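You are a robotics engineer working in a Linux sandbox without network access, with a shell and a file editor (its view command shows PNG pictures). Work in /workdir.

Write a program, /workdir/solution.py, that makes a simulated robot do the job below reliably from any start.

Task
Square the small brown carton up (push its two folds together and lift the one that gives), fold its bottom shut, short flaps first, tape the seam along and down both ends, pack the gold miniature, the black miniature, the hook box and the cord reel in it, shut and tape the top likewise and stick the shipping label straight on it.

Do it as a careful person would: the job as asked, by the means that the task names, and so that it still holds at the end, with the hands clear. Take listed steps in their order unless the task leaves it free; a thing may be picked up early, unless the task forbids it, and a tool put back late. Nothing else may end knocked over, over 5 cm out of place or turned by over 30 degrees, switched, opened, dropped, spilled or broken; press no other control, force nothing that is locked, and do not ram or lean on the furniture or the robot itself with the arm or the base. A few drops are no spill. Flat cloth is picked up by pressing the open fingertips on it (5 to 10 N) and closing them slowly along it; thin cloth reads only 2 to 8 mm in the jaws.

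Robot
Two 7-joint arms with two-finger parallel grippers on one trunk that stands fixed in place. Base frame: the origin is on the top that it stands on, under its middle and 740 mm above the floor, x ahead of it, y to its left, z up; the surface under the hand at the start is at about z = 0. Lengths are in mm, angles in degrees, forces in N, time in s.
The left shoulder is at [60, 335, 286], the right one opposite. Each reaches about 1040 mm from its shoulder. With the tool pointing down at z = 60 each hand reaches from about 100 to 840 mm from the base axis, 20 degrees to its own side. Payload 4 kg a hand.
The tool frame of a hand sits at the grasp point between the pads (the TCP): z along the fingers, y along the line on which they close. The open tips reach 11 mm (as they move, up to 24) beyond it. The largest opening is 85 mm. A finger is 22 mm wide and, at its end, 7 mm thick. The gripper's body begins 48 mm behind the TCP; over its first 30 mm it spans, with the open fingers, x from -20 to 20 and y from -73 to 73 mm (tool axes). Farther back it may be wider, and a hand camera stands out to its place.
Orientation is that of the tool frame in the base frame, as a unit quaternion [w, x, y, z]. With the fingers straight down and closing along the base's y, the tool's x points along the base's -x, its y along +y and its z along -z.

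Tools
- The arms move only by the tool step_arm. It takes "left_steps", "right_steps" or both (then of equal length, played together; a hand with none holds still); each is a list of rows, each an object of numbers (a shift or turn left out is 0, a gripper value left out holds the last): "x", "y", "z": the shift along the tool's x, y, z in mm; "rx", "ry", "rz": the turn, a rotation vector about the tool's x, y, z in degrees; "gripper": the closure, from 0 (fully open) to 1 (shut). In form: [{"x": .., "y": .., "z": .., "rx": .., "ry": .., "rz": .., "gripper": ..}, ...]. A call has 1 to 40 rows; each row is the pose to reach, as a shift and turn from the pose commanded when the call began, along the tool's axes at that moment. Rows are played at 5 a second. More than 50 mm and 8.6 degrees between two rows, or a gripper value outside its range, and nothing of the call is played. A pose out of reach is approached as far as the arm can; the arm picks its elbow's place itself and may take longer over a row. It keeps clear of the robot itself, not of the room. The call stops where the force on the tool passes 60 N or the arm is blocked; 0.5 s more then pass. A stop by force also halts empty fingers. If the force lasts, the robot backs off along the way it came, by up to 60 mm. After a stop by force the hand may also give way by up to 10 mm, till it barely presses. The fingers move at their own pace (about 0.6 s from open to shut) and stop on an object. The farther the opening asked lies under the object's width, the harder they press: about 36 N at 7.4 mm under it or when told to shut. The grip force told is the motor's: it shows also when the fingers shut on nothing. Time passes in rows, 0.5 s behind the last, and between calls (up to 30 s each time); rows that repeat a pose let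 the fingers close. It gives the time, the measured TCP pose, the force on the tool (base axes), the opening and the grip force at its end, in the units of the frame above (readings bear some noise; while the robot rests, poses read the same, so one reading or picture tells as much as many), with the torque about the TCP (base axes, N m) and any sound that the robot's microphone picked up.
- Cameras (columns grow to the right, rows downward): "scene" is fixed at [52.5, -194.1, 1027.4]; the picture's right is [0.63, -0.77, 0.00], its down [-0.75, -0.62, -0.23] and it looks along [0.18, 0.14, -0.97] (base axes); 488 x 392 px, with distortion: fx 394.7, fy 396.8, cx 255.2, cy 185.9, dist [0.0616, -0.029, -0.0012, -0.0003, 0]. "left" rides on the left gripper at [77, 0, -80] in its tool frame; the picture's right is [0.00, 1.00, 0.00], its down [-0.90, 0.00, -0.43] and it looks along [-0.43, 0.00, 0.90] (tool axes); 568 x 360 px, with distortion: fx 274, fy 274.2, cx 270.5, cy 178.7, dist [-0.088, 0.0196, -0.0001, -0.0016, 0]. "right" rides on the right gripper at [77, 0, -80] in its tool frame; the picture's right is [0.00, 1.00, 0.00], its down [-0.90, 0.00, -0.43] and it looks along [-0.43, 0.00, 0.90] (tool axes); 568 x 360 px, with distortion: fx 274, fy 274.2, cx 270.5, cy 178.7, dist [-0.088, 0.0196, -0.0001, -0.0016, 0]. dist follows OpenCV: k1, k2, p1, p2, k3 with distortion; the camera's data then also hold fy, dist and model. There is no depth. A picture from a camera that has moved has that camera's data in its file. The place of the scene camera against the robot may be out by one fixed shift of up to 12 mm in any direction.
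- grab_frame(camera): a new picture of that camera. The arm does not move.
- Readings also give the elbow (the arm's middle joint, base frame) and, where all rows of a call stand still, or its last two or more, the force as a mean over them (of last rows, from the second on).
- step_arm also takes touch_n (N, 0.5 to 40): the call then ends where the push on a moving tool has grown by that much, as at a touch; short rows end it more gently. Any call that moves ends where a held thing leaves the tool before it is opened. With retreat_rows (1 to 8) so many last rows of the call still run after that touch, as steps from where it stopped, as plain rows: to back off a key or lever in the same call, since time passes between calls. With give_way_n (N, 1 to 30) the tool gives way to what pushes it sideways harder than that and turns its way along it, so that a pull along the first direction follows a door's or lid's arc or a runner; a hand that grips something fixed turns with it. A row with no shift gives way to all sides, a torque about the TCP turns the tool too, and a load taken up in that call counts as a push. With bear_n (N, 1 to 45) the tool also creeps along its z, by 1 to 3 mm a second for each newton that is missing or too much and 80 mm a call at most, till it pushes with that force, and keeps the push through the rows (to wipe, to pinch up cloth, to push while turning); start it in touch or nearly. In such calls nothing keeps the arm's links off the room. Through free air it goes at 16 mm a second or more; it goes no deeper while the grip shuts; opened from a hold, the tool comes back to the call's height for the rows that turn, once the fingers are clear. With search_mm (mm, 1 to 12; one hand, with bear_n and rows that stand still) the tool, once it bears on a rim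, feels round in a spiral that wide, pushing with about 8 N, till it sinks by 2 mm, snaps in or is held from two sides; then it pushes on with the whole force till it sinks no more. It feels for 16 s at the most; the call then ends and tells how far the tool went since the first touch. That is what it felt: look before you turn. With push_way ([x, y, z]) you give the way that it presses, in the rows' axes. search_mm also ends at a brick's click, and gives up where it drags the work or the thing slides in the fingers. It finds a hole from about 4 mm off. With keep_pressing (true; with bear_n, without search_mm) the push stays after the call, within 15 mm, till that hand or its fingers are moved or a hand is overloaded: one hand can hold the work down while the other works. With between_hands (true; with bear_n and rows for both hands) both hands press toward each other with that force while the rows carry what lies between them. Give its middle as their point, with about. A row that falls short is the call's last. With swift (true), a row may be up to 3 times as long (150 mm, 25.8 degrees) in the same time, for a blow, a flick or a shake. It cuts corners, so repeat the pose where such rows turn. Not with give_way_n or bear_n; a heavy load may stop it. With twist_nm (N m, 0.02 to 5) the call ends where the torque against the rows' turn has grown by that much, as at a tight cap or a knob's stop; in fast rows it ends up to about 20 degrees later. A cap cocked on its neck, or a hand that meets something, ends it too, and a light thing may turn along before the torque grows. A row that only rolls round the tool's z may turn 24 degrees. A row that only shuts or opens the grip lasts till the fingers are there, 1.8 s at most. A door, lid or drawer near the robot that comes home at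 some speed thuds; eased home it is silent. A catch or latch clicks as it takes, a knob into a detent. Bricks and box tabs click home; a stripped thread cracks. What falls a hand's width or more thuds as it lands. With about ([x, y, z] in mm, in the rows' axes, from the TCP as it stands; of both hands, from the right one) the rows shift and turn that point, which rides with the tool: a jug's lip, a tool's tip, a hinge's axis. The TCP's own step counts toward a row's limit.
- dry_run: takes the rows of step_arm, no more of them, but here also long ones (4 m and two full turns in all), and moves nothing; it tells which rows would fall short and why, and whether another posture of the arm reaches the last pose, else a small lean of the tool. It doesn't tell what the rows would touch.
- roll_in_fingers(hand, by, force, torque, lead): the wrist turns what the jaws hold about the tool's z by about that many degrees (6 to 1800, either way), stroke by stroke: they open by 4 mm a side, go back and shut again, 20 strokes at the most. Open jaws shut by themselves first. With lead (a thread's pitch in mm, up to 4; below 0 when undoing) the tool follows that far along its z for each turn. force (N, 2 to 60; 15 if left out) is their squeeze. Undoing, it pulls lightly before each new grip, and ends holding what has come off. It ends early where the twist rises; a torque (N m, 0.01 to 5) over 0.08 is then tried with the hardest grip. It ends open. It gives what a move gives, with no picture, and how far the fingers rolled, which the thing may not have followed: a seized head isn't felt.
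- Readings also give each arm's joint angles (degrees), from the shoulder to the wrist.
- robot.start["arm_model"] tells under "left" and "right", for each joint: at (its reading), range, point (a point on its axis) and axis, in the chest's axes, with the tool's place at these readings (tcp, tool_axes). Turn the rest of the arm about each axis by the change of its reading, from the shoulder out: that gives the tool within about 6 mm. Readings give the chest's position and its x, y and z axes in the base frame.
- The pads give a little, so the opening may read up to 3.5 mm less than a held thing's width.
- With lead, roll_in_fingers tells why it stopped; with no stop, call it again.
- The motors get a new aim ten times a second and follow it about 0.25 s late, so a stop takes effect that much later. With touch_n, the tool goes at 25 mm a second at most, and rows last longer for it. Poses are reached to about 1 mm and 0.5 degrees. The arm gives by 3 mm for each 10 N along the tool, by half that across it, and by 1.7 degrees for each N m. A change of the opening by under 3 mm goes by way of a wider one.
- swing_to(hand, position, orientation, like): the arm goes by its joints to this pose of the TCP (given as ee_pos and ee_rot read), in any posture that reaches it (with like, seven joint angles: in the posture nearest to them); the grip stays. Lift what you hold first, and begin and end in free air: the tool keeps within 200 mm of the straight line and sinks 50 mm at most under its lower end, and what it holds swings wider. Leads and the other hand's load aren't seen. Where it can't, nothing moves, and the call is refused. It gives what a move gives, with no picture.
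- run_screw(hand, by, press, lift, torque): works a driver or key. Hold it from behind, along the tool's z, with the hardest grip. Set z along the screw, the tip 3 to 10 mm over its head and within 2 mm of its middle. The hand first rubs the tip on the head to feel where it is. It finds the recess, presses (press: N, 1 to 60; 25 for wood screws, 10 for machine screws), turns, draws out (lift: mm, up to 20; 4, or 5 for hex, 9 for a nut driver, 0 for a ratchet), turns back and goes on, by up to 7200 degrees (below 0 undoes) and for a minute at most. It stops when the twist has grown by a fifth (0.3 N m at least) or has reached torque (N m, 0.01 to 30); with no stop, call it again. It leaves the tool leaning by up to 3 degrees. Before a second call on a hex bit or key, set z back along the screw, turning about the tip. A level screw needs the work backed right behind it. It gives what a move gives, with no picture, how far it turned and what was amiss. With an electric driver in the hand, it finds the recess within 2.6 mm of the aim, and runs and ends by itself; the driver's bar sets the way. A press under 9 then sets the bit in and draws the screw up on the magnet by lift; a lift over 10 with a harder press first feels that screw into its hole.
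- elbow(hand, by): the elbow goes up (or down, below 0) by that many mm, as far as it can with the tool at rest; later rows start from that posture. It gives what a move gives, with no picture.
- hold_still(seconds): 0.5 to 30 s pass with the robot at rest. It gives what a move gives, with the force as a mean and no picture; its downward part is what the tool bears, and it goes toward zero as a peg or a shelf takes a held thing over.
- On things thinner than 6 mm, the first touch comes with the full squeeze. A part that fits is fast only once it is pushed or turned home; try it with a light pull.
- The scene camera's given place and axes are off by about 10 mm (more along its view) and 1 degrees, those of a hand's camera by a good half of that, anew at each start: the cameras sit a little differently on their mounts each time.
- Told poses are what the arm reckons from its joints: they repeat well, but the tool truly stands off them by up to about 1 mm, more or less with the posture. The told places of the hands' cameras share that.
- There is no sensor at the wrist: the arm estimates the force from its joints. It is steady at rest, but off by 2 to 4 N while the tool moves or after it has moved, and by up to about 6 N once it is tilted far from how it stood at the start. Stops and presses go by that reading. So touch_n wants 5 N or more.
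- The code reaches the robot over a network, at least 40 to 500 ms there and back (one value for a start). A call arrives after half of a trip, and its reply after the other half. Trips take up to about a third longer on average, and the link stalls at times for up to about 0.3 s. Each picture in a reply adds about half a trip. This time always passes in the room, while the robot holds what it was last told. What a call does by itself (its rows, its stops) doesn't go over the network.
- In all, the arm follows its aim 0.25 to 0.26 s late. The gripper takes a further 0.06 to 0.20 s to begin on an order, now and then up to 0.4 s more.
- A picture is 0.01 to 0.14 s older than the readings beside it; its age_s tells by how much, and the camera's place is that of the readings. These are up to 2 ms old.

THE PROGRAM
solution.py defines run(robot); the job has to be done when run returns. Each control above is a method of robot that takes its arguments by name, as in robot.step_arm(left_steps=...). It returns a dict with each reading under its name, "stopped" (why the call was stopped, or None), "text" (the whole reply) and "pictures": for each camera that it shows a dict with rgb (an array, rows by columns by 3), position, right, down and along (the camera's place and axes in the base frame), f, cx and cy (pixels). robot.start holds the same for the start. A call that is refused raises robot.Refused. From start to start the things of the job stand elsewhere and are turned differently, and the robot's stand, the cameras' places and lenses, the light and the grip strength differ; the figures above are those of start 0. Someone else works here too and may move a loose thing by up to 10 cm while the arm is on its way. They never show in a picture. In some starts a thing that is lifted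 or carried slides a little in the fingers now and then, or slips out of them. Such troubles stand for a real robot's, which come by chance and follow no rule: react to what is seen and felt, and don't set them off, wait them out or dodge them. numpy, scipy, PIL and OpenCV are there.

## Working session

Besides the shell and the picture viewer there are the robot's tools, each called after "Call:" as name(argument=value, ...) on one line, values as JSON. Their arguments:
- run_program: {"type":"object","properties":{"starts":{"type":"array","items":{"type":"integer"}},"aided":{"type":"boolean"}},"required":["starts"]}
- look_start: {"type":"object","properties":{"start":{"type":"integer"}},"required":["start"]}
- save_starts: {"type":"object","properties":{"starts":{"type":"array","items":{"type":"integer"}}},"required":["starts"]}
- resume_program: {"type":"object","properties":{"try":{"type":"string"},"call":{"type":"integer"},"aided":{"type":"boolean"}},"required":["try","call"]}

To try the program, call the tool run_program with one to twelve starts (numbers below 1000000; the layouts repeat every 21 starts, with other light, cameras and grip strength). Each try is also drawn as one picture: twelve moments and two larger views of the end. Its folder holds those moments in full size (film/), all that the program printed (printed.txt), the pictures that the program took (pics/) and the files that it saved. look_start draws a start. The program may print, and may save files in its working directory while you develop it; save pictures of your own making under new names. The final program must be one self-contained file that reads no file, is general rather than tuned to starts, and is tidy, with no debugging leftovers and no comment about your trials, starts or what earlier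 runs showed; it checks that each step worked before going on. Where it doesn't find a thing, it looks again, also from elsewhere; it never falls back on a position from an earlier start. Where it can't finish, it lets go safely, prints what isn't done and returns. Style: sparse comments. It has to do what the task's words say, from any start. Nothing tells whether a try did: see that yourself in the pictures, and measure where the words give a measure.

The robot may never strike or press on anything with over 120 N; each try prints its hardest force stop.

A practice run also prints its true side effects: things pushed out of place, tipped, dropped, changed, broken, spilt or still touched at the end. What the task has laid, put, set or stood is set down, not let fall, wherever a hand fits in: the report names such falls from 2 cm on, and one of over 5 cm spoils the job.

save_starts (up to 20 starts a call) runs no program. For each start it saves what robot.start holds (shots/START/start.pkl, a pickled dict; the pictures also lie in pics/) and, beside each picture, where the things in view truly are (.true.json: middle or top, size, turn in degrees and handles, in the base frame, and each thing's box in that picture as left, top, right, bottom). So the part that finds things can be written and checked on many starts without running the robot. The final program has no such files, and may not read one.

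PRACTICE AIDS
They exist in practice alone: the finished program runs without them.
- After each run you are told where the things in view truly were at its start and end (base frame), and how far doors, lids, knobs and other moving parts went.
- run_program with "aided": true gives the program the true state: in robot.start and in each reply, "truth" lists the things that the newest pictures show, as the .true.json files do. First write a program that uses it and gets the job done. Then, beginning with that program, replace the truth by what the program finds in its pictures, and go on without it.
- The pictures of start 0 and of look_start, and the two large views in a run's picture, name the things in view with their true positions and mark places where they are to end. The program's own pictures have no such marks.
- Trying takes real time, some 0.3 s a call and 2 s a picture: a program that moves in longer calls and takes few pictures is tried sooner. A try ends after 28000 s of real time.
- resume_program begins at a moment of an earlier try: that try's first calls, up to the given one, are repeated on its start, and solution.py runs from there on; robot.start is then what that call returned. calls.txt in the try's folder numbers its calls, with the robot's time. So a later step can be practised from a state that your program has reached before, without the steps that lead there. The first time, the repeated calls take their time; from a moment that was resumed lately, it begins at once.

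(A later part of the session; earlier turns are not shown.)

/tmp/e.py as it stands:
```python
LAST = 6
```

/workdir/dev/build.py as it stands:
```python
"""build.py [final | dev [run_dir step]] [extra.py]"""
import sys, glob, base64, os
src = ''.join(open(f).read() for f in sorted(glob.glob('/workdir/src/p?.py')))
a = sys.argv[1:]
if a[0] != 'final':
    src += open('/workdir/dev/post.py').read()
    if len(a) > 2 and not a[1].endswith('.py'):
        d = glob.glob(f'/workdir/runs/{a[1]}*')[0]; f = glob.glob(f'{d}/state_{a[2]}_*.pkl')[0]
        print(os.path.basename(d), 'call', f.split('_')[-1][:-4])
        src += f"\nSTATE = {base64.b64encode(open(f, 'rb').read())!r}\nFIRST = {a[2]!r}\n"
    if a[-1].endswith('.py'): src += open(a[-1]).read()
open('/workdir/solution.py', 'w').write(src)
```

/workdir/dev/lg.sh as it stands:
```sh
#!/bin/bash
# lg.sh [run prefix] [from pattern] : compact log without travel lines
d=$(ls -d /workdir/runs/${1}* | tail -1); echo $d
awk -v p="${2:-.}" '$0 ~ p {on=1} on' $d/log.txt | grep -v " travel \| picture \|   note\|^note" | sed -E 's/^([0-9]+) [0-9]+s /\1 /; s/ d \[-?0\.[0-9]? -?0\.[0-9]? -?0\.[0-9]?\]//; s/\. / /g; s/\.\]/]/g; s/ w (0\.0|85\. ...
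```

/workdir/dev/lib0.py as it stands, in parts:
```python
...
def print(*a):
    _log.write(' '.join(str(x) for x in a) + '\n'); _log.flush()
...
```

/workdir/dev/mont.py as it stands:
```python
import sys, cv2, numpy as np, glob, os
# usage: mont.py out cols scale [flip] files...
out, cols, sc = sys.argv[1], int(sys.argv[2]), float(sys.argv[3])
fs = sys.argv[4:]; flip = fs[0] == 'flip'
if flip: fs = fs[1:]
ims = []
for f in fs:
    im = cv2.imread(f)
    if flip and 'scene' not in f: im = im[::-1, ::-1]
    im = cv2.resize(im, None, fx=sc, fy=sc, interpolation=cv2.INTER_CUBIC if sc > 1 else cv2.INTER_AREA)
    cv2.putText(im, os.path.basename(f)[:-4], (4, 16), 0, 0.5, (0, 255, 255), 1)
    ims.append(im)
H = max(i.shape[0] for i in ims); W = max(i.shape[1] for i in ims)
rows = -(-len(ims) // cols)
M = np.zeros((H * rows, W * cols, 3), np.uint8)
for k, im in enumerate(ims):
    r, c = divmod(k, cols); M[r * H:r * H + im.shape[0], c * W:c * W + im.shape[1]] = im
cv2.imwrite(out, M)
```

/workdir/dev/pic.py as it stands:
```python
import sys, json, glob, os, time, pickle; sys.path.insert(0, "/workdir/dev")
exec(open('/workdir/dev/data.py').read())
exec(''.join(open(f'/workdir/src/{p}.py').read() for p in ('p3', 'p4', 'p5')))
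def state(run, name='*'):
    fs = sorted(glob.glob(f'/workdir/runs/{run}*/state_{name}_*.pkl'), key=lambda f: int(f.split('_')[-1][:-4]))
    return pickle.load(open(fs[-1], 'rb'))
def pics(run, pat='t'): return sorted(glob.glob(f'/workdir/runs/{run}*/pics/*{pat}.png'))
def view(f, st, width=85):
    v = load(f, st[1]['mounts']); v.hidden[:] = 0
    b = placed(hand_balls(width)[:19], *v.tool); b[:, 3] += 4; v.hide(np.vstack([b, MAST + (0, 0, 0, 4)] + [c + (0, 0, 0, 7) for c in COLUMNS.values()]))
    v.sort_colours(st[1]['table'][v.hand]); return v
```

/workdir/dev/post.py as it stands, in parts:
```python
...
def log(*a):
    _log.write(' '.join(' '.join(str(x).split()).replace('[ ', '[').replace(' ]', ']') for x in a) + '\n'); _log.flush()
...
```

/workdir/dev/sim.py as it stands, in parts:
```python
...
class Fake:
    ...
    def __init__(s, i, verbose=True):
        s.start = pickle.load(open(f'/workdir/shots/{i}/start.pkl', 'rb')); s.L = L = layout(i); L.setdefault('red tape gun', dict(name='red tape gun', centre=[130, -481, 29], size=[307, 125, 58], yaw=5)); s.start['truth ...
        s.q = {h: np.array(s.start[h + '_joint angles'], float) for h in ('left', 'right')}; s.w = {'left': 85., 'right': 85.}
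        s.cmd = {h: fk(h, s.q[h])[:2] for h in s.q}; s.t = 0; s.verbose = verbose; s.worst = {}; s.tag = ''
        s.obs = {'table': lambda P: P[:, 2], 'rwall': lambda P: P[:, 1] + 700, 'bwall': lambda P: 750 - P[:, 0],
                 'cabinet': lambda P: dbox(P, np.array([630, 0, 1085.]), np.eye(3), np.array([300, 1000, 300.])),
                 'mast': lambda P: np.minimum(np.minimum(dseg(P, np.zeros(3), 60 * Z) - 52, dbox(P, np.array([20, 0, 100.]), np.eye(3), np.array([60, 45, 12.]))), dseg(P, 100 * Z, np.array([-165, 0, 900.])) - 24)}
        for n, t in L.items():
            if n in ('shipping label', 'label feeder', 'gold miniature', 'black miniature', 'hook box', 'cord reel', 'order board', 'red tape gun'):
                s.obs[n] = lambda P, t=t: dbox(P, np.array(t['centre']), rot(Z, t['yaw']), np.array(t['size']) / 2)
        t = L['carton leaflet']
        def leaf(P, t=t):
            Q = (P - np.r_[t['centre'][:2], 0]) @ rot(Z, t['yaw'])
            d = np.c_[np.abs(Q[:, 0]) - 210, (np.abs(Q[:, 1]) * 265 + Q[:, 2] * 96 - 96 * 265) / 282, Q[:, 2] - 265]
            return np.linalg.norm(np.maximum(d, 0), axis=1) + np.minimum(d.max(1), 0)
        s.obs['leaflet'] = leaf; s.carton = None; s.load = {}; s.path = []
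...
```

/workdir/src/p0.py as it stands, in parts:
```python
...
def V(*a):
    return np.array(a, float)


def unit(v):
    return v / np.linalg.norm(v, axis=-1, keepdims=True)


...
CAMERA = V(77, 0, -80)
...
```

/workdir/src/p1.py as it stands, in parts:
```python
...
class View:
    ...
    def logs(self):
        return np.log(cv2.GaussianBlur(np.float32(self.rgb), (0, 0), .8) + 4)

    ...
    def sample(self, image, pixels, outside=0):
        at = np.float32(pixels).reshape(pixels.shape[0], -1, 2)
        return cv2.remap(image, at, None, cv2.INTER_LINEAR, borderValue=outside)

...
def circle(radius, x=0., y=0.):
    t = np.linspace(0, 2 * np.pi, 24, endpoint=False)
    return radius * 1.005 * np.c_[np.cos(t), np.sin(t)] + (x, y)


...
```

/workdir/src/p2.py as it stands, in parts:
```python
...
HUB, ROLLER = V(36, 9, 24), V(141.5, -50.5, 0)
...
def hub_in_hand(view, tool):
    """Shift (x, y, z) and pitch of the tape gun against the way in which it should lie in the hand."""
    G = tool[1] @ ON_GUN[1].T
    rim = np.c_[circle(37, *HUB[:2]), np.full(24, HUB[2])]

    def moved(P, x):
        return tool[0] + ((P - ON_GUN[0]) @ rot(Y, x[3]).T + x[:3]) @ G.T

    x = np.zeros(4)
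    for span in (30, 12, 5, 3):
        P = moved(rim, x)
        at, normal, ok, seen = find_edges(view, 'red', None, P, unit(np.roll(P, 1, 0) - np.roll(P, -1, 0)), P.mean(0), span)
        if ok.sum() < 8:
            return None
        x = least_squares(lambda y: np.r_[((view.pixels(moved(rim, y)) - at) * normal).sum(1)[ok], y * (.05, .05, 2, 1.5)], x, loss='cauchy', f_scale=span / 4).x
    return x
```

```bash
cd /workdir && dev/lg.sh 059 "find_box" 150 | grep -v "^T.*lB=90 rB=90$" | sed 's/bB=90 //; s/fB=90 //; s/lB=90 rB=90//; s/red tape gun/gun/'
```

```text
/workdir/runs/059_start12
= find_box [253.4 -91.8 0] -1.6 [197 228 199] q [0.65]
T W=88 bB=87 body[350,-101,146]/90/90 fB=88 in[253,-101,191]/90  gun[130,-481,29]/5/0
= find_gun [130.5 -480.1 0] 5.9 [307 125 58] q [0.59]
115 fetch_gun:1307 r [81 -502 84] F [0 -2 0] w 55.1
116 fetch_gun:1308 r [80 -502 29] F [0 -3 -1] w 55.1
117 fetch_gun:1308 r [80 -502 29] F [0 -2 0] w 22.4
T W=88 bB=87 body[350,-101,146]/90/90 fB=88 in[253,-101,191]/90  gun[129,-480,29]/5/0
= hub_in_hand [2.7 1 -0.2 0.3]
119 fetch_gun:1313 r [80 -502 189] F [1 -2 -6] w 22.4
T W=88 bB=87 body[350,-101,146]/90/90 fB=88 in[253,-101,191]/90  gun[129,-481,188]/5/1
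T W=88 bB=87 body[350,-101,146]/90/90 fB=88 in[253,-101,191]/90  gun[258,103,377]/92/91
= hub_in_hand [-0.9 1.4 -0 0]
129 tape:1366 l [248 -151 213] d [0.4 -0.4 4.8] F [-4 0 11]
129 tape:1366 r [258 57 340] F [0 4 -5] w 22.1 g [0.6 0.2 -0]
T W=88 body[350,-101,146]/90/90 in[253,-101,191]/90  gun[257,80,291]/94/91
130 press:1353 r [256 37 339] F [0 5 -5] w 22.1 g [0.2 0.3 -0.5]
T W=88 body[350,-101,146]/90/90 in[253,-101,191]/90  gun[257,61,291]/94/91
131 press:1353 r [257 32 340] F [2 5 -5] w 22.1 g [0.5 3.1 0]
T W=88 body[350,-101,146]/90/90 in[253,-101,191]/90  gun[257,57,292]/93/91
132 press:1353 r [257 28 340] d [0.1 1.5 0.9] F [0 8 -6] w 22.4 g [0.9 6.7 0.8]
T W=88 body[350,-102,146]/90/90 in[254,-101,191]/90  gun[257,54,293]/92/91
133 press:1353 r [256 26 340] d [-0.4 2 0.7] F [-1 9 -5] w 22.4 g [0.3 8.5 0.6]
T W=88 body[350,-102,146]/90/90 in[254,-102,191]/90  gun[256,52,293]/91/90
134 tape:1369 r [256 27 387] F [3 7 -7] w 22.1 g [0.9 5.4 0]
T W=88 body[350,-103,146]/90/90 in[254,-102,191]/90  gun[257,53,339]/90/90
135 tape:1371 r [255 -18 405] d [-0.6 1 6.5] F [1 5 8] w 22.4 g [-0.4 3.3 6.6]
T W=88 body[350,-102,146]/90/90 in[254,-102,191]/90  gun[255,11,359]/90/90
136 tape:1372 l [153 82 318] F [-2 0 0]
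138 tape:1373 r [247 -316 355] d [0.1 -0.3 1.6] F [0 6 3] w 22.4 g [-0.6 3.1 4.5]
T W=88 body[347,-103,146]/90/90 in[250,-102,191]/90  gun[248,-265,337]/89/90
140 tape:1375 l [255 -19 222] F [-1 1 2]
141 tape:1376 l [256 -19 211] d [0.2 0.3 6.7] F [-2 4 16]
142 tape:1379 r [245 -394 278] F [0 5 -3] w 22.1 g [-0.2 -0.5 -0.3]
T W=88 body[347,-103,146]/90/90 in[251,-102,191]/90  gun[246,-340,276]/89/90
143 press:1353 r [245 -391 274] d [0.2 -2.4 0.4] F [0 -1 -3] w 22.1 g [0.1 -4 -2.5]
T W=88 body[347,-103,146]/90/90 in[251,-102,191]/90  gun[247,-337,271]/88/91
144 press:1353 r [246 -390 273] d [0.3 -2.9 -0.1] F [0 -2 -2] w 22.1 g [0.5 -4.9 -3.5]
T W=88 body[347,-102,146]/90/90 in[251,-102,191]/90  gun[247,-337,270]/88/91
145 tape:1381 r [245 -390 237] d [-0.1 -3 -0.1] F [0 -1 -3] w 22.1 g [-0.4 -4.9 -3.4]
T W=88 body[347,-102,146]/90/90 in[251,-102,191]/90  gun[247,-337,234]/88/91
146 tape:1382 r [247 -299 324] d [-0.4 -3 2.3] F [-1 -6 2] w 22.9 g [-1.5 -6.9 0.8]
T W=88 body[348,-102,146]/90/90 in[251,-102,191]/90  gun[248,-259,288]/88/91
147 tape:1383 r [246 -340 381] F [0 4 -5] w 22.1 g [-0.2 -0.3 0.9]
T W=88 body[348,-102,146]/90/90 in[251,-102,191]/90  gun[247,-300,345]/88/90
148 tape:1384 l [255 -20 343] F [0 2 0]
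T W=88 body[346,-102,147]/90/90 in[249,-101,191]/90  gun[247,-300,344]/88/90
153 stow_gun:1324 r [84 -502 44] F [1 -3 -5] w 22.1
T W=88 body[346,-102,147]/90/90 in[249,-101,191]/90  gun[134,-480,38]/5/4
154 stow_gun:1325 r [83 -502 32] d [-0.7 0 3.9] F [0 -3 11] w 22.1
T W=88 body[346,-102,147]/90/90 in[249,-101,191]/90  gun[133,-480,29]/5/0
155 stow_gun:1327 r [83 -502 32] d [-1.1 -0.4 4.1] F [0 -1 0] w 54.9
T W=88 body[346,-102,147]/90/90 in[249,-101,191]/90  gun[131,-481,29]/5/0
156 stow_gun:1328 r [84 -502 188] F [1 -1 -1] w 54.9
163 view_box:1085 r [340 -300 315] F [1 0 1]
= find_box [250.1 -94.3 0] -1.1 [197 228 199] q [0.29]
= tape_on_end [84.7 82.3 82.8 82.1 82.7 81.6]
= tape_on_end [36.1 32.3 31.6 30.4 31.5 31.1]
== 4 turn it over
169 turn_over:1410 l [259 64 239] F [0 1 1]
169 turn_over:1410 r [247 -247 235] F [-1 2 1]
170 turn_over:1411 l [259 64 128] F [0 0 2]
170 turn_over:1411 r [247 -248 124] F [-1 2 2]
171 turn_over:1412 l [258 41 129] F [1 1 1]
171 turn_over:1412 r [247 -225 125] F [0 1 1]
172 turn_over:1413 l [258 38 129] d [-0.4 3.1 0.2] F [1 10 4]
172 turn_over:1413 r [249 -222 124] d [0.9 -2.9 -0.2] F [0 -8 0]
174 turn_over:1418 l [250 32 111] d [0.6 2.9 -0.8] F [2 7 2]
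174 turn_over:1418 r [243 -228 92] d [0.2 -3.5 -1.4] F [-1 -5 0]
175 turn_over:1420 l [250 33 103] d [0.8 3.5 0.2] F [1 8 5]
175 turn_over:1420 r [243 -227 85] d [0.3 -2.6 0.8] F [0 -6 5]
176 turn_over:1422 l [249 49 104] F [0 -1 1]
176 turn_over:1422 r [243 -244 85] F [0 1 0]
177 turn_over:1423 l [249 49 274] F [0 0 -1]
177 turn_over:1423 r [263 -284 155] F [0 2 1]
T W=88 body[147,-100,52]/88/90 in[244,-103,8]/88 lB=90
179 view_box:1085 l [378 69 324] F [0 0 2]
T W=88 body[147,-100,52]/88/90 in[244,-103,8]/88 lB=90
T W=88 body[147,-100,52]/88/90 in[244,-103,8]/88
= find_box [243.7 -100.5 0] -1.8 [197 228 199] q [0.72]
== 5 pack it
188 pack_one:1455 r [247 285 193] F [1 0 -2]
T body[147,-100,52]/88/90 in[244,-103,8]/88 order board[335,215,6]/51/0 rB=90
T body[147,-100,52]/88/90 in[244,-103,8]/88 rB=90
= find_item [247 280.8 11] 51.3 [105 24 80] q [0.68]
190 pack_one:1462 r [247 281 121] F [1 -1 0] w 46.3
191 pack_one:1463 r [247 281 83] F [0 0 -1] w 46.3
192 pack_one:1463 r [247 281 83] F [0 0 0] w 23.9
193 pack_one:1470 r [247 280 302] F [2 -1 -2] w 23.9
T body[147,-100,52]/88/90 gold miniature[250,283,270]/51/1 in[244,-103,8]/88 rB=90
196 pack_one:1473 r [261 -146 105] F [0 -1 -3] w 23.9
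197 pack_one:1474 r [262 -146 79] F [0 0 -2] w 23.9
198 pack_one:1478 r [262 -146 78] F [1 0 -1] w 32.5
199 pack_one:1479 r [252 -146 260] F [0 0 -3] w 32.5
T W=88 body[147,-100,52]/88/90 in[244,-103,8]/88 lB=90
202 pack_one:1455 r [298 245 193] F [0 0 -1] w 84.8
T body[147,-100,52]/88/90 in[244,-103,8]/88 rB=90
= find_item [299.2 241.9 11] 51.1 [105 24 80] q [0.66]
204 pack_one:1462 r [299 242 121] F [1 1 -2] w 46.0
205 pack_one:1463 r [300 242 83] F [0 0 -1] w 46.0
T body[147,-100,52]/88/90 in[244,-103,8]/88 rB=90
206 pack_one:1463 r [299 242 83] F [0 0 -1] w 23.9
T black miniature[300,243,51]/51/1 body[147,-100,52]/88/90 in[244,-103,8]/88 rB=90
207 pack_one:1470 r [299 242 300] F [2 0 -4] w 23.9
T black miniature[300,242,268]/51/1 body[147,-100,52]/88/90 in[244,-103,8]/88 rB=90
210 pack_one:1473 r [223 -145 105] F [1 0 -3] w 23.9
211 pack_one:1474 r [223 -145 79] F [1 0 -2] w 23.9
212 pack_one:1478 r [223 -145 78] F [0 0 -3] w 32.5
213 pack_one:1479 r [232 -146 260] F [0 0 -2] w 32.5
T W=88 body[147,-100,52]/88/90 gold miniature[262,-142,47]/88/0 in[244,-103,8]/88 lB=90
217 pack_one:1455 l [415 151 145] F [-1 0 1]
T body[147,-100,52]/88/90 in[244,-103,8]/88 rB=90
= find_item [414.1 152.3 11] 51.3 [70 45 26] q [1.0]
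219 pack_one:1462 l [414 152 66] F [-1 0 2] w 67.1
T body[147,-100,52]/88/90 in[244,-103,8]/88 rB=90
220 pack_one:1463 l [414 152 35] F [0 -1 2] w 67.1
221 pack_one:1463 l [414 152 36] F [0 -1 1] w 44.7
T body[147,-100,52]/88/90 hook box[414,151,24]/51/0 in[244,-103,8]/88 rB=90
222 pack_one:1470 l [414 152 254] F [1 0 1] w 44.7
T W=88 body[147,-100,52]/88/90 hook box[414,151,242]/51/0 in[244,-103,8]/88
224 pack_one:1473 l [246 -45 57] F [-1 1 2] w 44.7
225 pack_one:1474 l [246 -46 32] F [0 0 5] w 44.7
226 pack_one:1478 l [246 -46 31] F [0 0 3] w 53.3
227 pack_one:1479 l [245 -46 261] F [0 0 -1] w 53.3
T W=88 body[147,-100,52]/88/90 in[244,-103,8]/88 rB=90
229 pack_one:1455 l [352 200 145] F [0 -1 2]
T body[147,-100,52]/88/90 in[244,-103,8]/88 rB=90
= find_item [351 200.6 11] 45.0 [52 52 37] q [0.96]
231 pack_one:1462 l [351 200 78] F [-1 -1 1] w 74.1
232 pack_one:1463 l [351 201 34] F [-1 -1 3] w 74.1
T body[147,-100,52]/88/90 in[244,-103,8]/88 rB=90
233 pack_one:1463 l [351 201 34] F [-1 -1 3] w 51.2
T body[147,-100,52]/88/90 cord reel[352,199,30]/51/0 in[244,-103,8]/88 rB=90
234 pack_one:1470 l [351 200 252] F [-2 0 0] w 51.2
T W=88 body[147,-100,52]/88/90 cord reel[352,199,247]/51/0 in[244,-103,8]/88 rB=90
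236 pack_one:1473 l [246 -46 82] F [-1 1 0] w 51.2
237 pack_one:1474 l [246 -46 56] F [0 0 3] w 51.2
238 pack_one:1478 l [246 -46 55] F [0 1 1] w 60.1
239 pack_one:1479 l [246 -45 260] F [-1 0 0] w 60.1
T W=88 body[147,-100,52]/88/90 in[244,-103,8]/88 rB=90
242 view_box:1085 l [343 101 316] F [-1 0 3] w 84.8
T W=88 body[147,-100,52]/88/90 in[244,-103,8]/88
245 view_box:1085 r [330 -310 315] F [1 -2 -1]
= find_box [243.3 -99.6 0] -1.5 [197 228 199] q [0.73]
== finished
```

```bash
cd /workdir && ls runs/059*/pics/*t.png | xargs -n1 basename | tr '\n' ' '; python3 dev/mont.py m0.png 3 0.8 $(ls runs/059*/pics/*t.png | sed -n '7,9p') $(ls runs/059*/pics/*t.png | tail -2); ls runs/059*/*.pkl
```

```text
115_right.png 141_right.png 143_right.png 149_right.png 154_right.png 165_right.png 202_left.png 205_right.png 208_right.png 223_left.png 226_right.png 233_right.png 248_right.png 264_left.png 277_left.png 291_left.png 294_right.png runs/059_start12/state_3_85.pkl
runs/059_start12/state_4_166.pkl
runs/059_start12/state_5_183.pkl
runs/059_start12/state_end_246.pkl
runs/059_start12/state_tape199_122.pkl
```

View /workdir/m0.png

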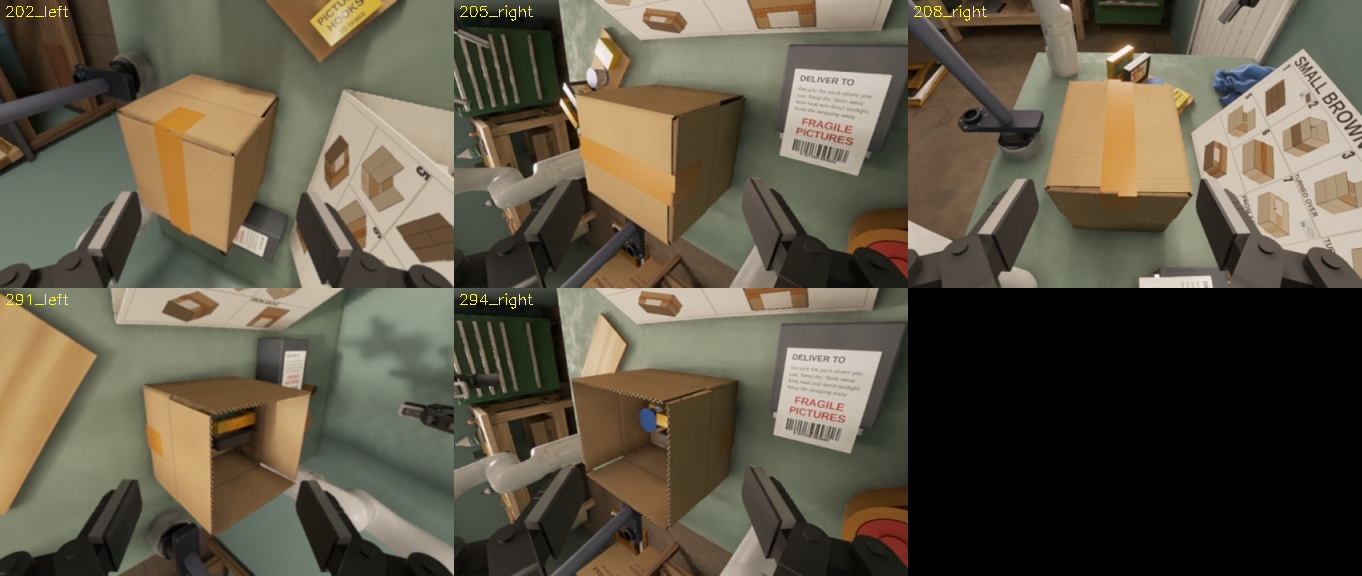

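```bash
cd /workdir && cat > /tmp/t.py <<'E'
import cv2,numpy as np
d='/workdir/runs/059_start12/pics/'
def c(n,x,y,w=110): 
    im=cv2.imread(d+n+'.png')[y-w//2:y+w//2,x-w//2:x+w//2]; return cv2.resize(np.uint8(255*(im/255.)**.7),(440,440),interpolation=cv2.INTER_CUBIC)
cv2.imwrite('/workdir/m0.png',np.hstack([c('202_left',222,160),c('205_right',278,232),c('208_right',266,255)]))
E
python3 /tmp/t.py
```

```text
(no output)
```

View /workdir/m0.png

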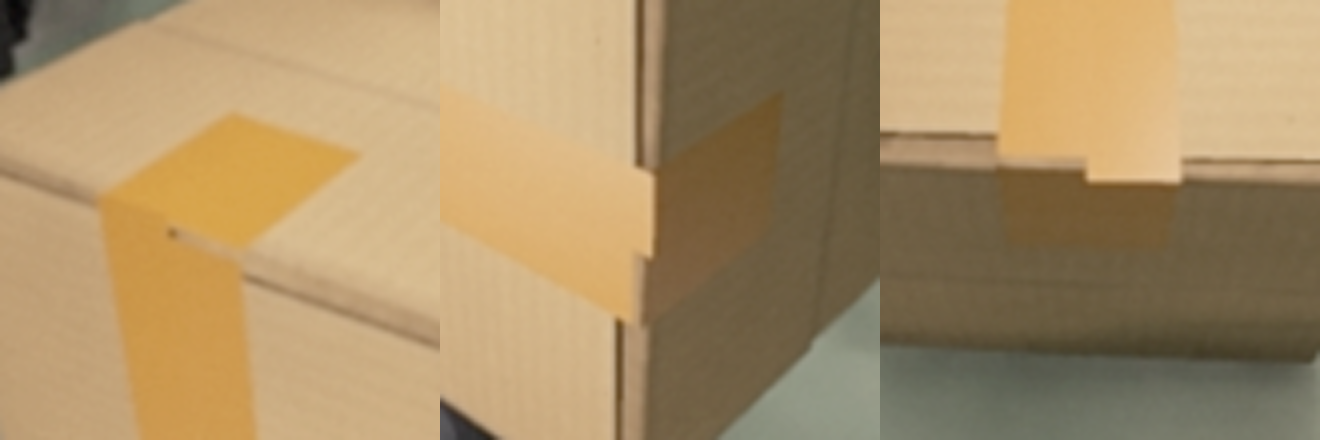

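```bash
cd /workdir && python3 - <<'E'
s=open('src/p2.py').read()
s=s.replace("""        if ok.sum() < 8:
            return None
        x = least_squares(lambda y: np.r_[((view""","""        if ok.sum() < 8:
            return None
        across = at[:, None] + np.arange(-6, 6.1, .5)[:, None] * normal[:, None]
        at = across[range(len(at)), view.sample(view.logs().sum(2), across).argmin(1)]  # the dark groove round the hub
        x = least_squares(lambda y: np.r_[((view""").replace("rim = np.c_[circle(37, *HUB[:2])","rim = np.c_[circle(37.5, *HUB[:2])").replace("for span in (30, 12, 5, 3):","for span in (30, 12, 6, 6):")
open('src/p2.py','w').write(s)
E
cat > /tmp/t.py <<'E'
exec(open('/workdir/dev/pic.py').read())
for run,ns in (('054',['155_right']),('058',['154_right','166_right']),('059',['154_right','165_right'])):
    st=state(run)
    for n in ns:
        v=view(pics(run,n)[0],st,22); p,R=v.told
        Rt=R@np.column_stack([(0,1,0),-unit(V(.903,0,.43)),unit(V(-.43,0,.903))]).T
        print(run,n,hub_in_hand(v,(p-Rt@CAMERA,Rt)))
E
python3 /tmp/t.py; echo "FIRST = 6" > /tmp/e.py; python3 dev/build.py dev 059 end /tmp/e.py
```

```text
054 155_right [ 1.5  0.8 -0.   0. ]
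058 154_right [ 1.   1.   0.  -0.2]
058 166_right [ 0.7  1.  -0.1  0.3]
059 154_right [ 1.3  0.9 -0.1  0.1]
059 165_right [ 0.8  1.  -0.1  0.4]
059_start12 call 246
```

Call:
resume_program(try="059_start12", call=246, aided=true)

```text
start 12: the program ran to its end; ended at 920 s after 121 calls; force stops 0; side effects: none; picture: runs/060_start12/film.png
truly, at the start (base frame, mm): gold miniature middle [250.0, 284.0, 51.0], turned 51.0 degrees; small brown carton inside top [70.0, -71.0, 99.0], turned -90.0 degrees; black miniature middle [300.0, 243.0, 51.0], turned 51.0 degrees; hook box middle [415.0, 150.0, 24.0], turned 51.0 degrees; cord reel middle [354.0, 200.0, 30.0], turned 51.0 degrees; shipping label middle [339.0, -346.0, 75.0], turned -90.0 degrees; carton leaflet middle [540.0, -166.0, 133.0], turned -90.0 degrees; order board middle [335.0, 215.0, 6.0], turned 51.0 degrees; label feeder middle [365.0, -346.0, 38.0], turned -90.0 degrees; small brown carton left top flap middle [210.0, -56.0, 9.0], turned to 0.0 degrees (shut 90.0, open 0.0); small brown carton front top flap middle [214.0, -71.0, 2.0], turned to 0.0 degrees (shut 90.0, open 0.0); blue team shirt middle [654.0, 220.0, 31.0], its own corners (two of the hem, then the upper outer ends) [[686.0, 232.0, 9.0], [660.0, 238.0, 1.0], [596.0, 307.0, 1.0], [681.0, 121.0, 2.0]], the middle of its top edge [610.0, 204.0, 2.0], 21% lying open; small brown carton back top flap middle [214.0, -261.0, 12.0], turned to 0.0 degrees (shut 90.0, open 0.0)
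truly, at the end (base frame, mm): small brown carton middle [185.0, 87.0, 52.0], turned 67.0 degrees; small brown carton inside top [274.0, 48.0, 8.0], turned 67.0 degrees; shipping label middle [230.0, 66.0, 106.0], turned 157.0 degrees; label feeder middle [365.0, -346.0, 38.0], turned -90.0 degrees; carton leaflet middle [540.0, -166.0, 133.0], turned -90.0 degrees; small brown carton left top flap middle [248.0, -7.0, 99.0], turned to 89.9 degrees (shut 90.0, open 0.0); small brown carton left wall middle [231.0, -52.0, 52.0], turned to 88.0 degrees (shut 90.0, open 0.0); order board middle [347.0, 231.0, 6.0], turned 60.0 degrees; small brown carton back top flap middle [321.0, 35.0, 103.0], turned to 90.0 degrees (shut 90.0, open 0.0); small brown carton back wall middle [365.0, 16.0, 52.0], turned to 92.0 degrees (shut 90.0, open 0.0); small brown carton right wall middle [320.0, 154.0, 52.0], turned to 88.0 degrees (shut 90.0, open 0.0); small brown carton right top flap middle [302.0, 109.0, 99.0], turned to 89.9 degrees (shut 90.0, open 0.0); red tape gun middle [133.0, -480.0, 29.0], turned 5.0 degrees; small brown carton front top flap middle [229.0, 68.0, 103.0], turned to 90.2 degrees (shut 90.0, open 0.0)
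truly, parts that move: small brown carton left top flap turns from 90 (shut) to 0 (open) degrees: 0 at the start, 0 to 93.6 on the way, 89.9 at the end; small brown carton front top flap turns from 90 (shut) to 0 (open) degrees: 0 at the start, 0 to 90.3 on the way, 90.2 at the end; small brown carton back top flap turns from 90 (shut) to 0 (open) degrees: 0 at the start, -4.6 to 90.2 on the way, 90 at the end; small brown carton right bottom flap turns from 90 (shut) to 0 (open) degrees: 0.7 at the start, 0.7 to 94.6 on the way, 89.8 at the end; small brown carton left bottom flap turns from 90 (shut) to 0 (open) degrees: 0.8 at the start, 0.8 to 94.2 on the way, 89.8 at the end; small brown carton front bottom flap turns from 90 (shut) to 0 (open) degrees: 1.2 at the start, -5.8 to 90.3 on the way, 90 at the end; small brown carton right wall turns from 90 (shut) to 0 (open) degrees: 86.9 at the start, 86.9 to 88 on the way, 88 at the end; small brown carton left wall turns from 90 (shut) to 0 (open) degrees: 86.9 at the start, 86.9 to 88 on the way, 88 at the end
```

```bash
cd /workdir && cat > dev/lg.sh <<'E'
#!/bin/bash
# lg.sh [run prefix] [from pattern] [width] : compact log without travel lines
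d=$(ls -d /workdir/runs/${1}* | head -1); echo $d
awk -v p="${2:-.}" '$0 ~ p {on=1} on' $d/log.txt | grep -v " travel \| picture \|   note\|^note" | sed -E 's/^([0-9]+) [0-9]+s /\1 /; s/ d \[-?0\.[0-9]? -?0\.[0-9]? -?0\.[0-9]?\]//; s/\. / /g; s/\.\]/]/g; s/ w (0\.0|85\.[0-9]|84\.8)//; s/ [a-z][BT]=(90|89)//g; s/red tape gun/gun/; s/ in\[[^ ]*//; s/ F \[-?[0-2] -?[0-2] -?[0-3]\]//; s/ miniature//g' | awk '/^T/{if($0==last)next; last=$0} {print}' | cut -c1-${3:-130}
E
dev/lg.sh 060 . 150
```

```text
/workdir/runs/060_start12
T W=88 black[223,-143,47]/88/0 body[148,-100,52]/88/90 cord reel[246,-48,52]/20/0 gold[262,-142,47]/88/0 hook box[246,-48,20]/88/0 label feeder[365,-3
== 6 shut and tape the top
249 fold_short_flaps:1259 l [278 58 265]
249 fold_short_flaps:1259 r [269 -259 265]
T W=88 body[148,-100,52]/88/90
250 fold_short_flaps:1260 l [278 54 185]
250 fold_short_flaps:1260 r [269 -254 186]
251 fold_short_flaps:1261 l [276 -35 130] d [0.3 -0.9 2.5] F [-1 -2 7]
251 fold_short_flaps:1261 r [271 -165 129] d [-0.8 1.1 1.6] F [-1 0 4]
T W=88 bT=-4 body[148,-100,52]/88/90 lT=88 rT=87
252 fold_short_flaps:1262 l [275 -10 266]
T W=88 bT=-4 body[148,-100,52]/88/90 lT=88 rT=44
255 fold_short_flaps:1264 l [228 -69 178]
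256 fold_short_flaps:1265 l [228 -90 109] d [0.1 -1 3.3] F [-1 0 9] w 86.1
T W=88 bT=-5 body[148,-100,52]/88/90 lT=93 rT=93
257 fold_short_flaps:1266 r [300 -238 277]
T body[148,-100,52]/88/90 lT=93 rT=94
259 fold_long_flaps:1284 r [379 -181 184] F [1 3 -2]
T body[148,-100,52]/88/90 lT=94 rT=94
260 fold_long_flaps:1285 r [293 -179 128] d [-1.8 0.1 2.2]
T W=88 bT=87 black[222,-143,47]/88/0 body[147,-100,52]/88/90 cord reel[245,-48,52]/19/0 gold[261,-142,47]/88/0 hook box[245,-48,20]/88/0 lT=94 rT=94
261 fold_long_flaps:1287 l [228 -79 248]
T W=88 bT=87 body[147,-100,52]/88/90
262 fold_long_flaps:1290 l [104 -170 195]
T W=88 bT=88 body[147,-100,52]/88/90
263 fold_long_flaps:1291 l [200 -172 138] d [0.7 -2.3 4.3] F [-1 -3 8]
T W=88 bT=88 black[223,-143,47]/88/0 body[149,-100,52]/88/90 cord reel[247,-48,52]/19/0 fT=83 gold[262,-142,47]/88/0 hook box[247,-47,20]/88/0
264 fold_long_flaps:1292 l [245 -153 121] d [-0.2 -0.9 2.8] F [-4 -2 9]
T W=88 body[149,-100,52]/88/90 fT=88
265 fold_long_flaps:1293 r [343 -261 260] F [0 3 -2]
267 view_box:1087 r [373 -272 324]
= find_box [245.7 -98.7 0] -1.6 [197 228 105] q [0.66]
= find_gun [133.6 -478.9 0] 5.7 [307 125 58] q [0.66]
276 fetch_gun:1309 r [81 -502 83] w 54.9
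T W=88 body[149,-100,52]/88/90 fT=88 gun[132,-480,29]/5/0
277 fetch_gun:1310 r [81 -502 29] F [1 -3 0] w 54.9
T W=88 body[149,-100,52]/88/90 fT=88
278 fetch_gun:1310 r [80 -502 29] w 22.4
= hub_in_hand [4.5 0.9 0.1 -0.2]
280 fetch_gun:1315 r [80 -502 189] F [1 -1 -4] w 22.4
T W=88 body[149,-100,52]/88/90 fT=88 gun[132,-480,188]/5/1
T W=88 body[149,-100,52]/88/90 fT=88 gun[252,96,281]/86/90
= hub_in_hand [3.3 1 -0 0]
287 tape:1368 l [245 -152 119] d [0.1 -0.8 5.2] F [-4 -2 11]
287 tape:1368 r [250 49 247] F [1 3 -4] w 22.4 g [-1.1 -0.8 -0.8]
T W=88 body[149,-100,52]/88/90 gun[251,74,197]/90/90
288 press:1355 r [249 30 248] F [0 4 -6] w 22.4 g [-1.1 2.1 0.1]
T W=88 body[149,-100,52]/88/90 gun[250,55,198]/89/90
289 press:1355 r [249 26 249] d [0.2 1.5 0.5] F [0 9 -7] w 22.4 g [-0.9 6.1 0.4]
T W=88 body[149,-100,52]/88/90 gun[250,52,199]/89/90
290 press:1355 r [248 23 249] d [-0.6 2.3 0.7] F [0 8 -6] w 22.4 g [-1.6 8 0.6]
T W=88 body[149,-100,52]/88/90 gun[250,50,199]/88/90
291 press:1355 r [249 22 249] d [-0.1 2.3 0.5] F [0 9 -6] w 22.4 g [-1.2 8.9 0.4]
T W=88 body[149,-100,52]/88/90 gun[250,49,199]/88/90
292 tape:1371 r [249 24 296] d [0.2 2 0.8] F [1 8 -6] w 22.4 g [-0 6.4 0.7]
T W=88 body[149,-100,52]/88/90 gold[263,-142,47]/88/0 gun[251,50,246]/85/89
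293 tape:1373 r [248 -22 314] d [0.1 0.6 6.4] F [1 5 10] w 22.1 g [0 3.1 6.6]
T W=88 black[224,-143,47]/88/0 body[149,-100,52]/88/90 gun[250,7,266]/84/89
294 tape:1374 l [151 81 224]
T body[149,-100,52]/88/90
295 tape:1375 r [239 -321 263] d [-0.4 -0 1.8] F [1 4 3] w 22.1 g [-0.7 2.9 4.3]
T W=88 black[223,-143,47]/88/0 body[149,-100,52]/88/90 hook box[247,-48,20]/88/0 gun[241,-269,244]/87/89
298 tape:1377 l [248 -26 128]
T body[149,-100,52]/88/90 gold[262,-142,47]/88/0
299 tape:1378 l [248 -27 118] d [0.2 -0.8 6.9] F [-5 2 18]
T body[149,-100,52]/88/90 gold[263,-142,47]/88/0
300 tape:1381 r [238 -400 184] F [-1 5 -4] w 22.1 g [0 -0.6 -0.2]
T black[224,-143,47]/88/0 body[149,-100,52]/88/90 gun[241,-345,182]/87/90
301 press:1355 r [237 -397 180] d [-0.2 -2.3 0.3] w 22.1 g [-0.7 -3.1 -1.2]
T body[149,-100,52]/88/90 gun[240,-341,178]/87/90
302 press:1355 r [238 -396 181] d [0.2 -3.5 0.9] F [1 -6 0] w 22.1 g [-0.4 -4.9 -1.5]
T body[149,-100,52]/88/90 gun[241,-340,178]/87/90
303 tape:1383 r [239 -396 145] d [1 -3.3 1.2] F [0 -5 -2] w 22.1 g [0.3 -4.9 -1.5]
T body[149,-100,52]/88/90 hook box[247,-47,20]/88/0 gun[241,-340,142]/87/90
304 tape:1384 r [240 -303 232] d [0.1 -3.2 2.2] F [0 -7 1] w 22.4 g [-0.5 -7.7 0.4]
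T body[149,-100,52]/88/90 gun[243,-262,194]/85/89
305 tape:1385 r [239 -344 289] F [0 3 -6] w 22.4 g [0.7 -0.1 1.1]
T body[149,-100,52]/88/90 gun[242,-303,251]/85/89
306 tape:1386 l [248 -25 249]
T body[149,-100,52]/88/90
312 stow_gun:1326 r [81 -501 44] F [1 -2 -4] w 22.1
T body[149,-100,52]/88/90 gun[133,-479,45]/5/1
313 stow_gun:1327 r [82 -502 29] w 22.1
T body[149,-100,52]/88/90 gun[133,-480,30]/5/1
314 stow_gun:1329 r [82 -502 28] w 54.9
T body[149,-100,52]/88/90 gun[133,-480,29]/5/0
315 stow_gun:1330 r [82 -502 189] w 54.9
T body[149,-100,52]/88/90
T W=88 body[149,-100,52]/88/90
323 view_box:1087 r [333 -308 315]
T W=88 body[149,-100,52]/88/90 carton leaflet[540,-166,133]/-90/0
T W=88 body[149,-100,52]/88/90
= find_box [245.8 -99.4 0] -2.0 [197 228 105] q [0.71]
= tape_on_end [73.5 74.7 75 72.9 72.6 72.1]
= tape_on_end [37.4 37.2 35 35.2 35 33.9]
== 7 stick the label on
T body[149,-100,52]/88/90
= find_label [339.4 -345.5 75] 0.2 [114 91 1] q [0.07]
335 stick_label:1531 l [278 -330 87] F [-3 -1 2] w 30.4
T W=88 body[149,-100,52]/88/90
336 stick_label:1532 l [300 -330 110] F [-3 -1 2] w 30.4
T W=88 body[149,-100,52]/88/90 shipping label[343,-346,87]/-90/0
337 stick_label:1533 l [292 -330 105] d [4.6 -0.3 4.4] F [2 0 6] w 0.8
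T W=88 body[149,-100,52]/88/90 shipping label[337,-346,98]/-90/47
338 stick_label:1534 l [318 -330 250] F [-3 -2 1] w 0.5
T W=88 body[149,-100,52]/88/90 shipping label[351,-346,201]/-90/59
339 stick_label:1542 l [214 -89 256] w 0.5
T W=88 body[149,-100,52]/88/90 shipping label[198,-122,205]/179/59
T W=88 body[149,-100,52]/88/90
341 stick_label:1544 l [214 -89 214] w 0.5
T W=88 body[149,-100,52]/88/90 shipping label[197,-121,163]/179/59
342 stick_label:1545 l [216 -51 136] d [0.2 -2.3 4] F [1 -4 13] w 0.8
T black[223,-138,47]/88/0 body[149,-94,52]/88/90 cord reel[247,-42,52]/19/0 gold[262,-137,47]/88/0 hook box[247,-42,20]/88/0 shipping label[198,-104,1
T body[149,-94,52]/88/90 shipping label[198,-103,119]/178/0
346 stick_label:1552 r [199 -107 141]
T W=88 black[223,-137,47]/88/0 body[149,-94,52]/88/90
347 stick_label:1553 r [200 -106 130] d [0.1 0.1 2.3] F [0 1 7]
T W=88 body[149,-94,52]/88/90
348 stick_label:1554 l [215 -56 138] F [3 4 2] w 20.0
T W=88 body[149,-94,52]/88/90 shipping label[198,-102,117]/178/0
349 stick_label:1555 l [217 3 148] w 20.0
T W=88 body[149,-94,52]/88/90 shipping label[198,-97,106]/178/0
350 stick_label:1556 l [219 24 259] w 20.0
350 stick_label:1556 r [199 -107 252]
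T W=88 body[149,-94,52]/88/90
354 stick_label:1560 r [198 -137 130] d [-0.5 -0.3 2.2] F [-1 2 5]
355 stick_label:1561 r [202 -38 146]
T W=88 black[224,-69,47]/83/0 body[153,-20,52]/83/90 cord reel[255,24,52]/14/0 gold[263,-71,47]/83/0 hook box[256,25,20]/83/0 shipping label[203,-27,1
356 stick_label:1560 r [178 -136 128]
T W=88 body[153,-20,52]/83/90
357 stick_label:1561 r [182 -37 147]
T W=88 black[237,3,47]/70/0 body[179,67,52]/70/90 cord reel[289,86,52]/1/0 gold[274,-8,47]/70/0 hook box[289,87,20]/70/0 shipping label[226,49,106]/16
358 stick_label:1560 r [218 -137 127]
T W=88 body[179,67,52]/70/90
359 stick_label:1561 r [221 -38 146]
T W=88 black[239,18,47]/67/0 body[185,85,52]/67/90 cord reel[295,99,52]/-2/0 gold[276,5,47]/67/0 hook box[295,99,20]/67/0 shipping label[230,64,106]/1
360 stick_label:1560 r [162 -136 128]
T W=88 body[185,85,52]/67/90
361 stick_label:1561 r [166 -37 147]
362 stick_label:1560 r [234 -138 128]
363 stick_label:1561 r [238 -38 147]
T W=88 black[239,20,47]/67/0 body[185,87,52]/67/90 cord reel[295,100,52]/-2/0 gold[276,6,47]/67/0 hook box[296,100,20]/67/0 shipping label[230,66,106]
364 stick_label:1562 r [200 -92 282]
T W=88 body[185,87,52]/67/90
366 view_box:1087 r [374 -273 325]
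T W=88 body[185,87,52]/67/90 order board[347,231,6]/60/0
T W=88 body[185,87,52]/67/90
== finished
```

```bash
cd /workdir; ls; ls dev src; wc -l src/*.py; ls -d tries/* 2>/dev/null | tail -5; ls -dt */ | head
```

```text
a.png
b.png
c.png
dev
m0.png
m1.png
pics
runs
shots
solution.py
src
start0
dev:
build.py
cam.py
data.py
j1.py
k0.py
k1.py
last.sh
lastpic.sh
lay.py
lg.sh
lib0.py
log.sh
map2.py
mk.sh
mont.py
pic.py
post.py
scene.py
sim.py
sim2.py
simall.sh
t_cal.py
t_col.py
t_find.py
t_free.py
t_lay.py
t_leaf.py
t_map.py
t_mast.py
t_rise.py
t_tri.py

src:
p0.py
p1.py
p2.py
p3.py
p4.py
p5.py
  207 src/p0.py
  236 src/p1.py
  124 src/p2.py
  233 src/p3.py
  182 src/p4.py
  592 src/p5.py
 1574 total
runs/
dev/
src/
shots/
pics/
start0/
```

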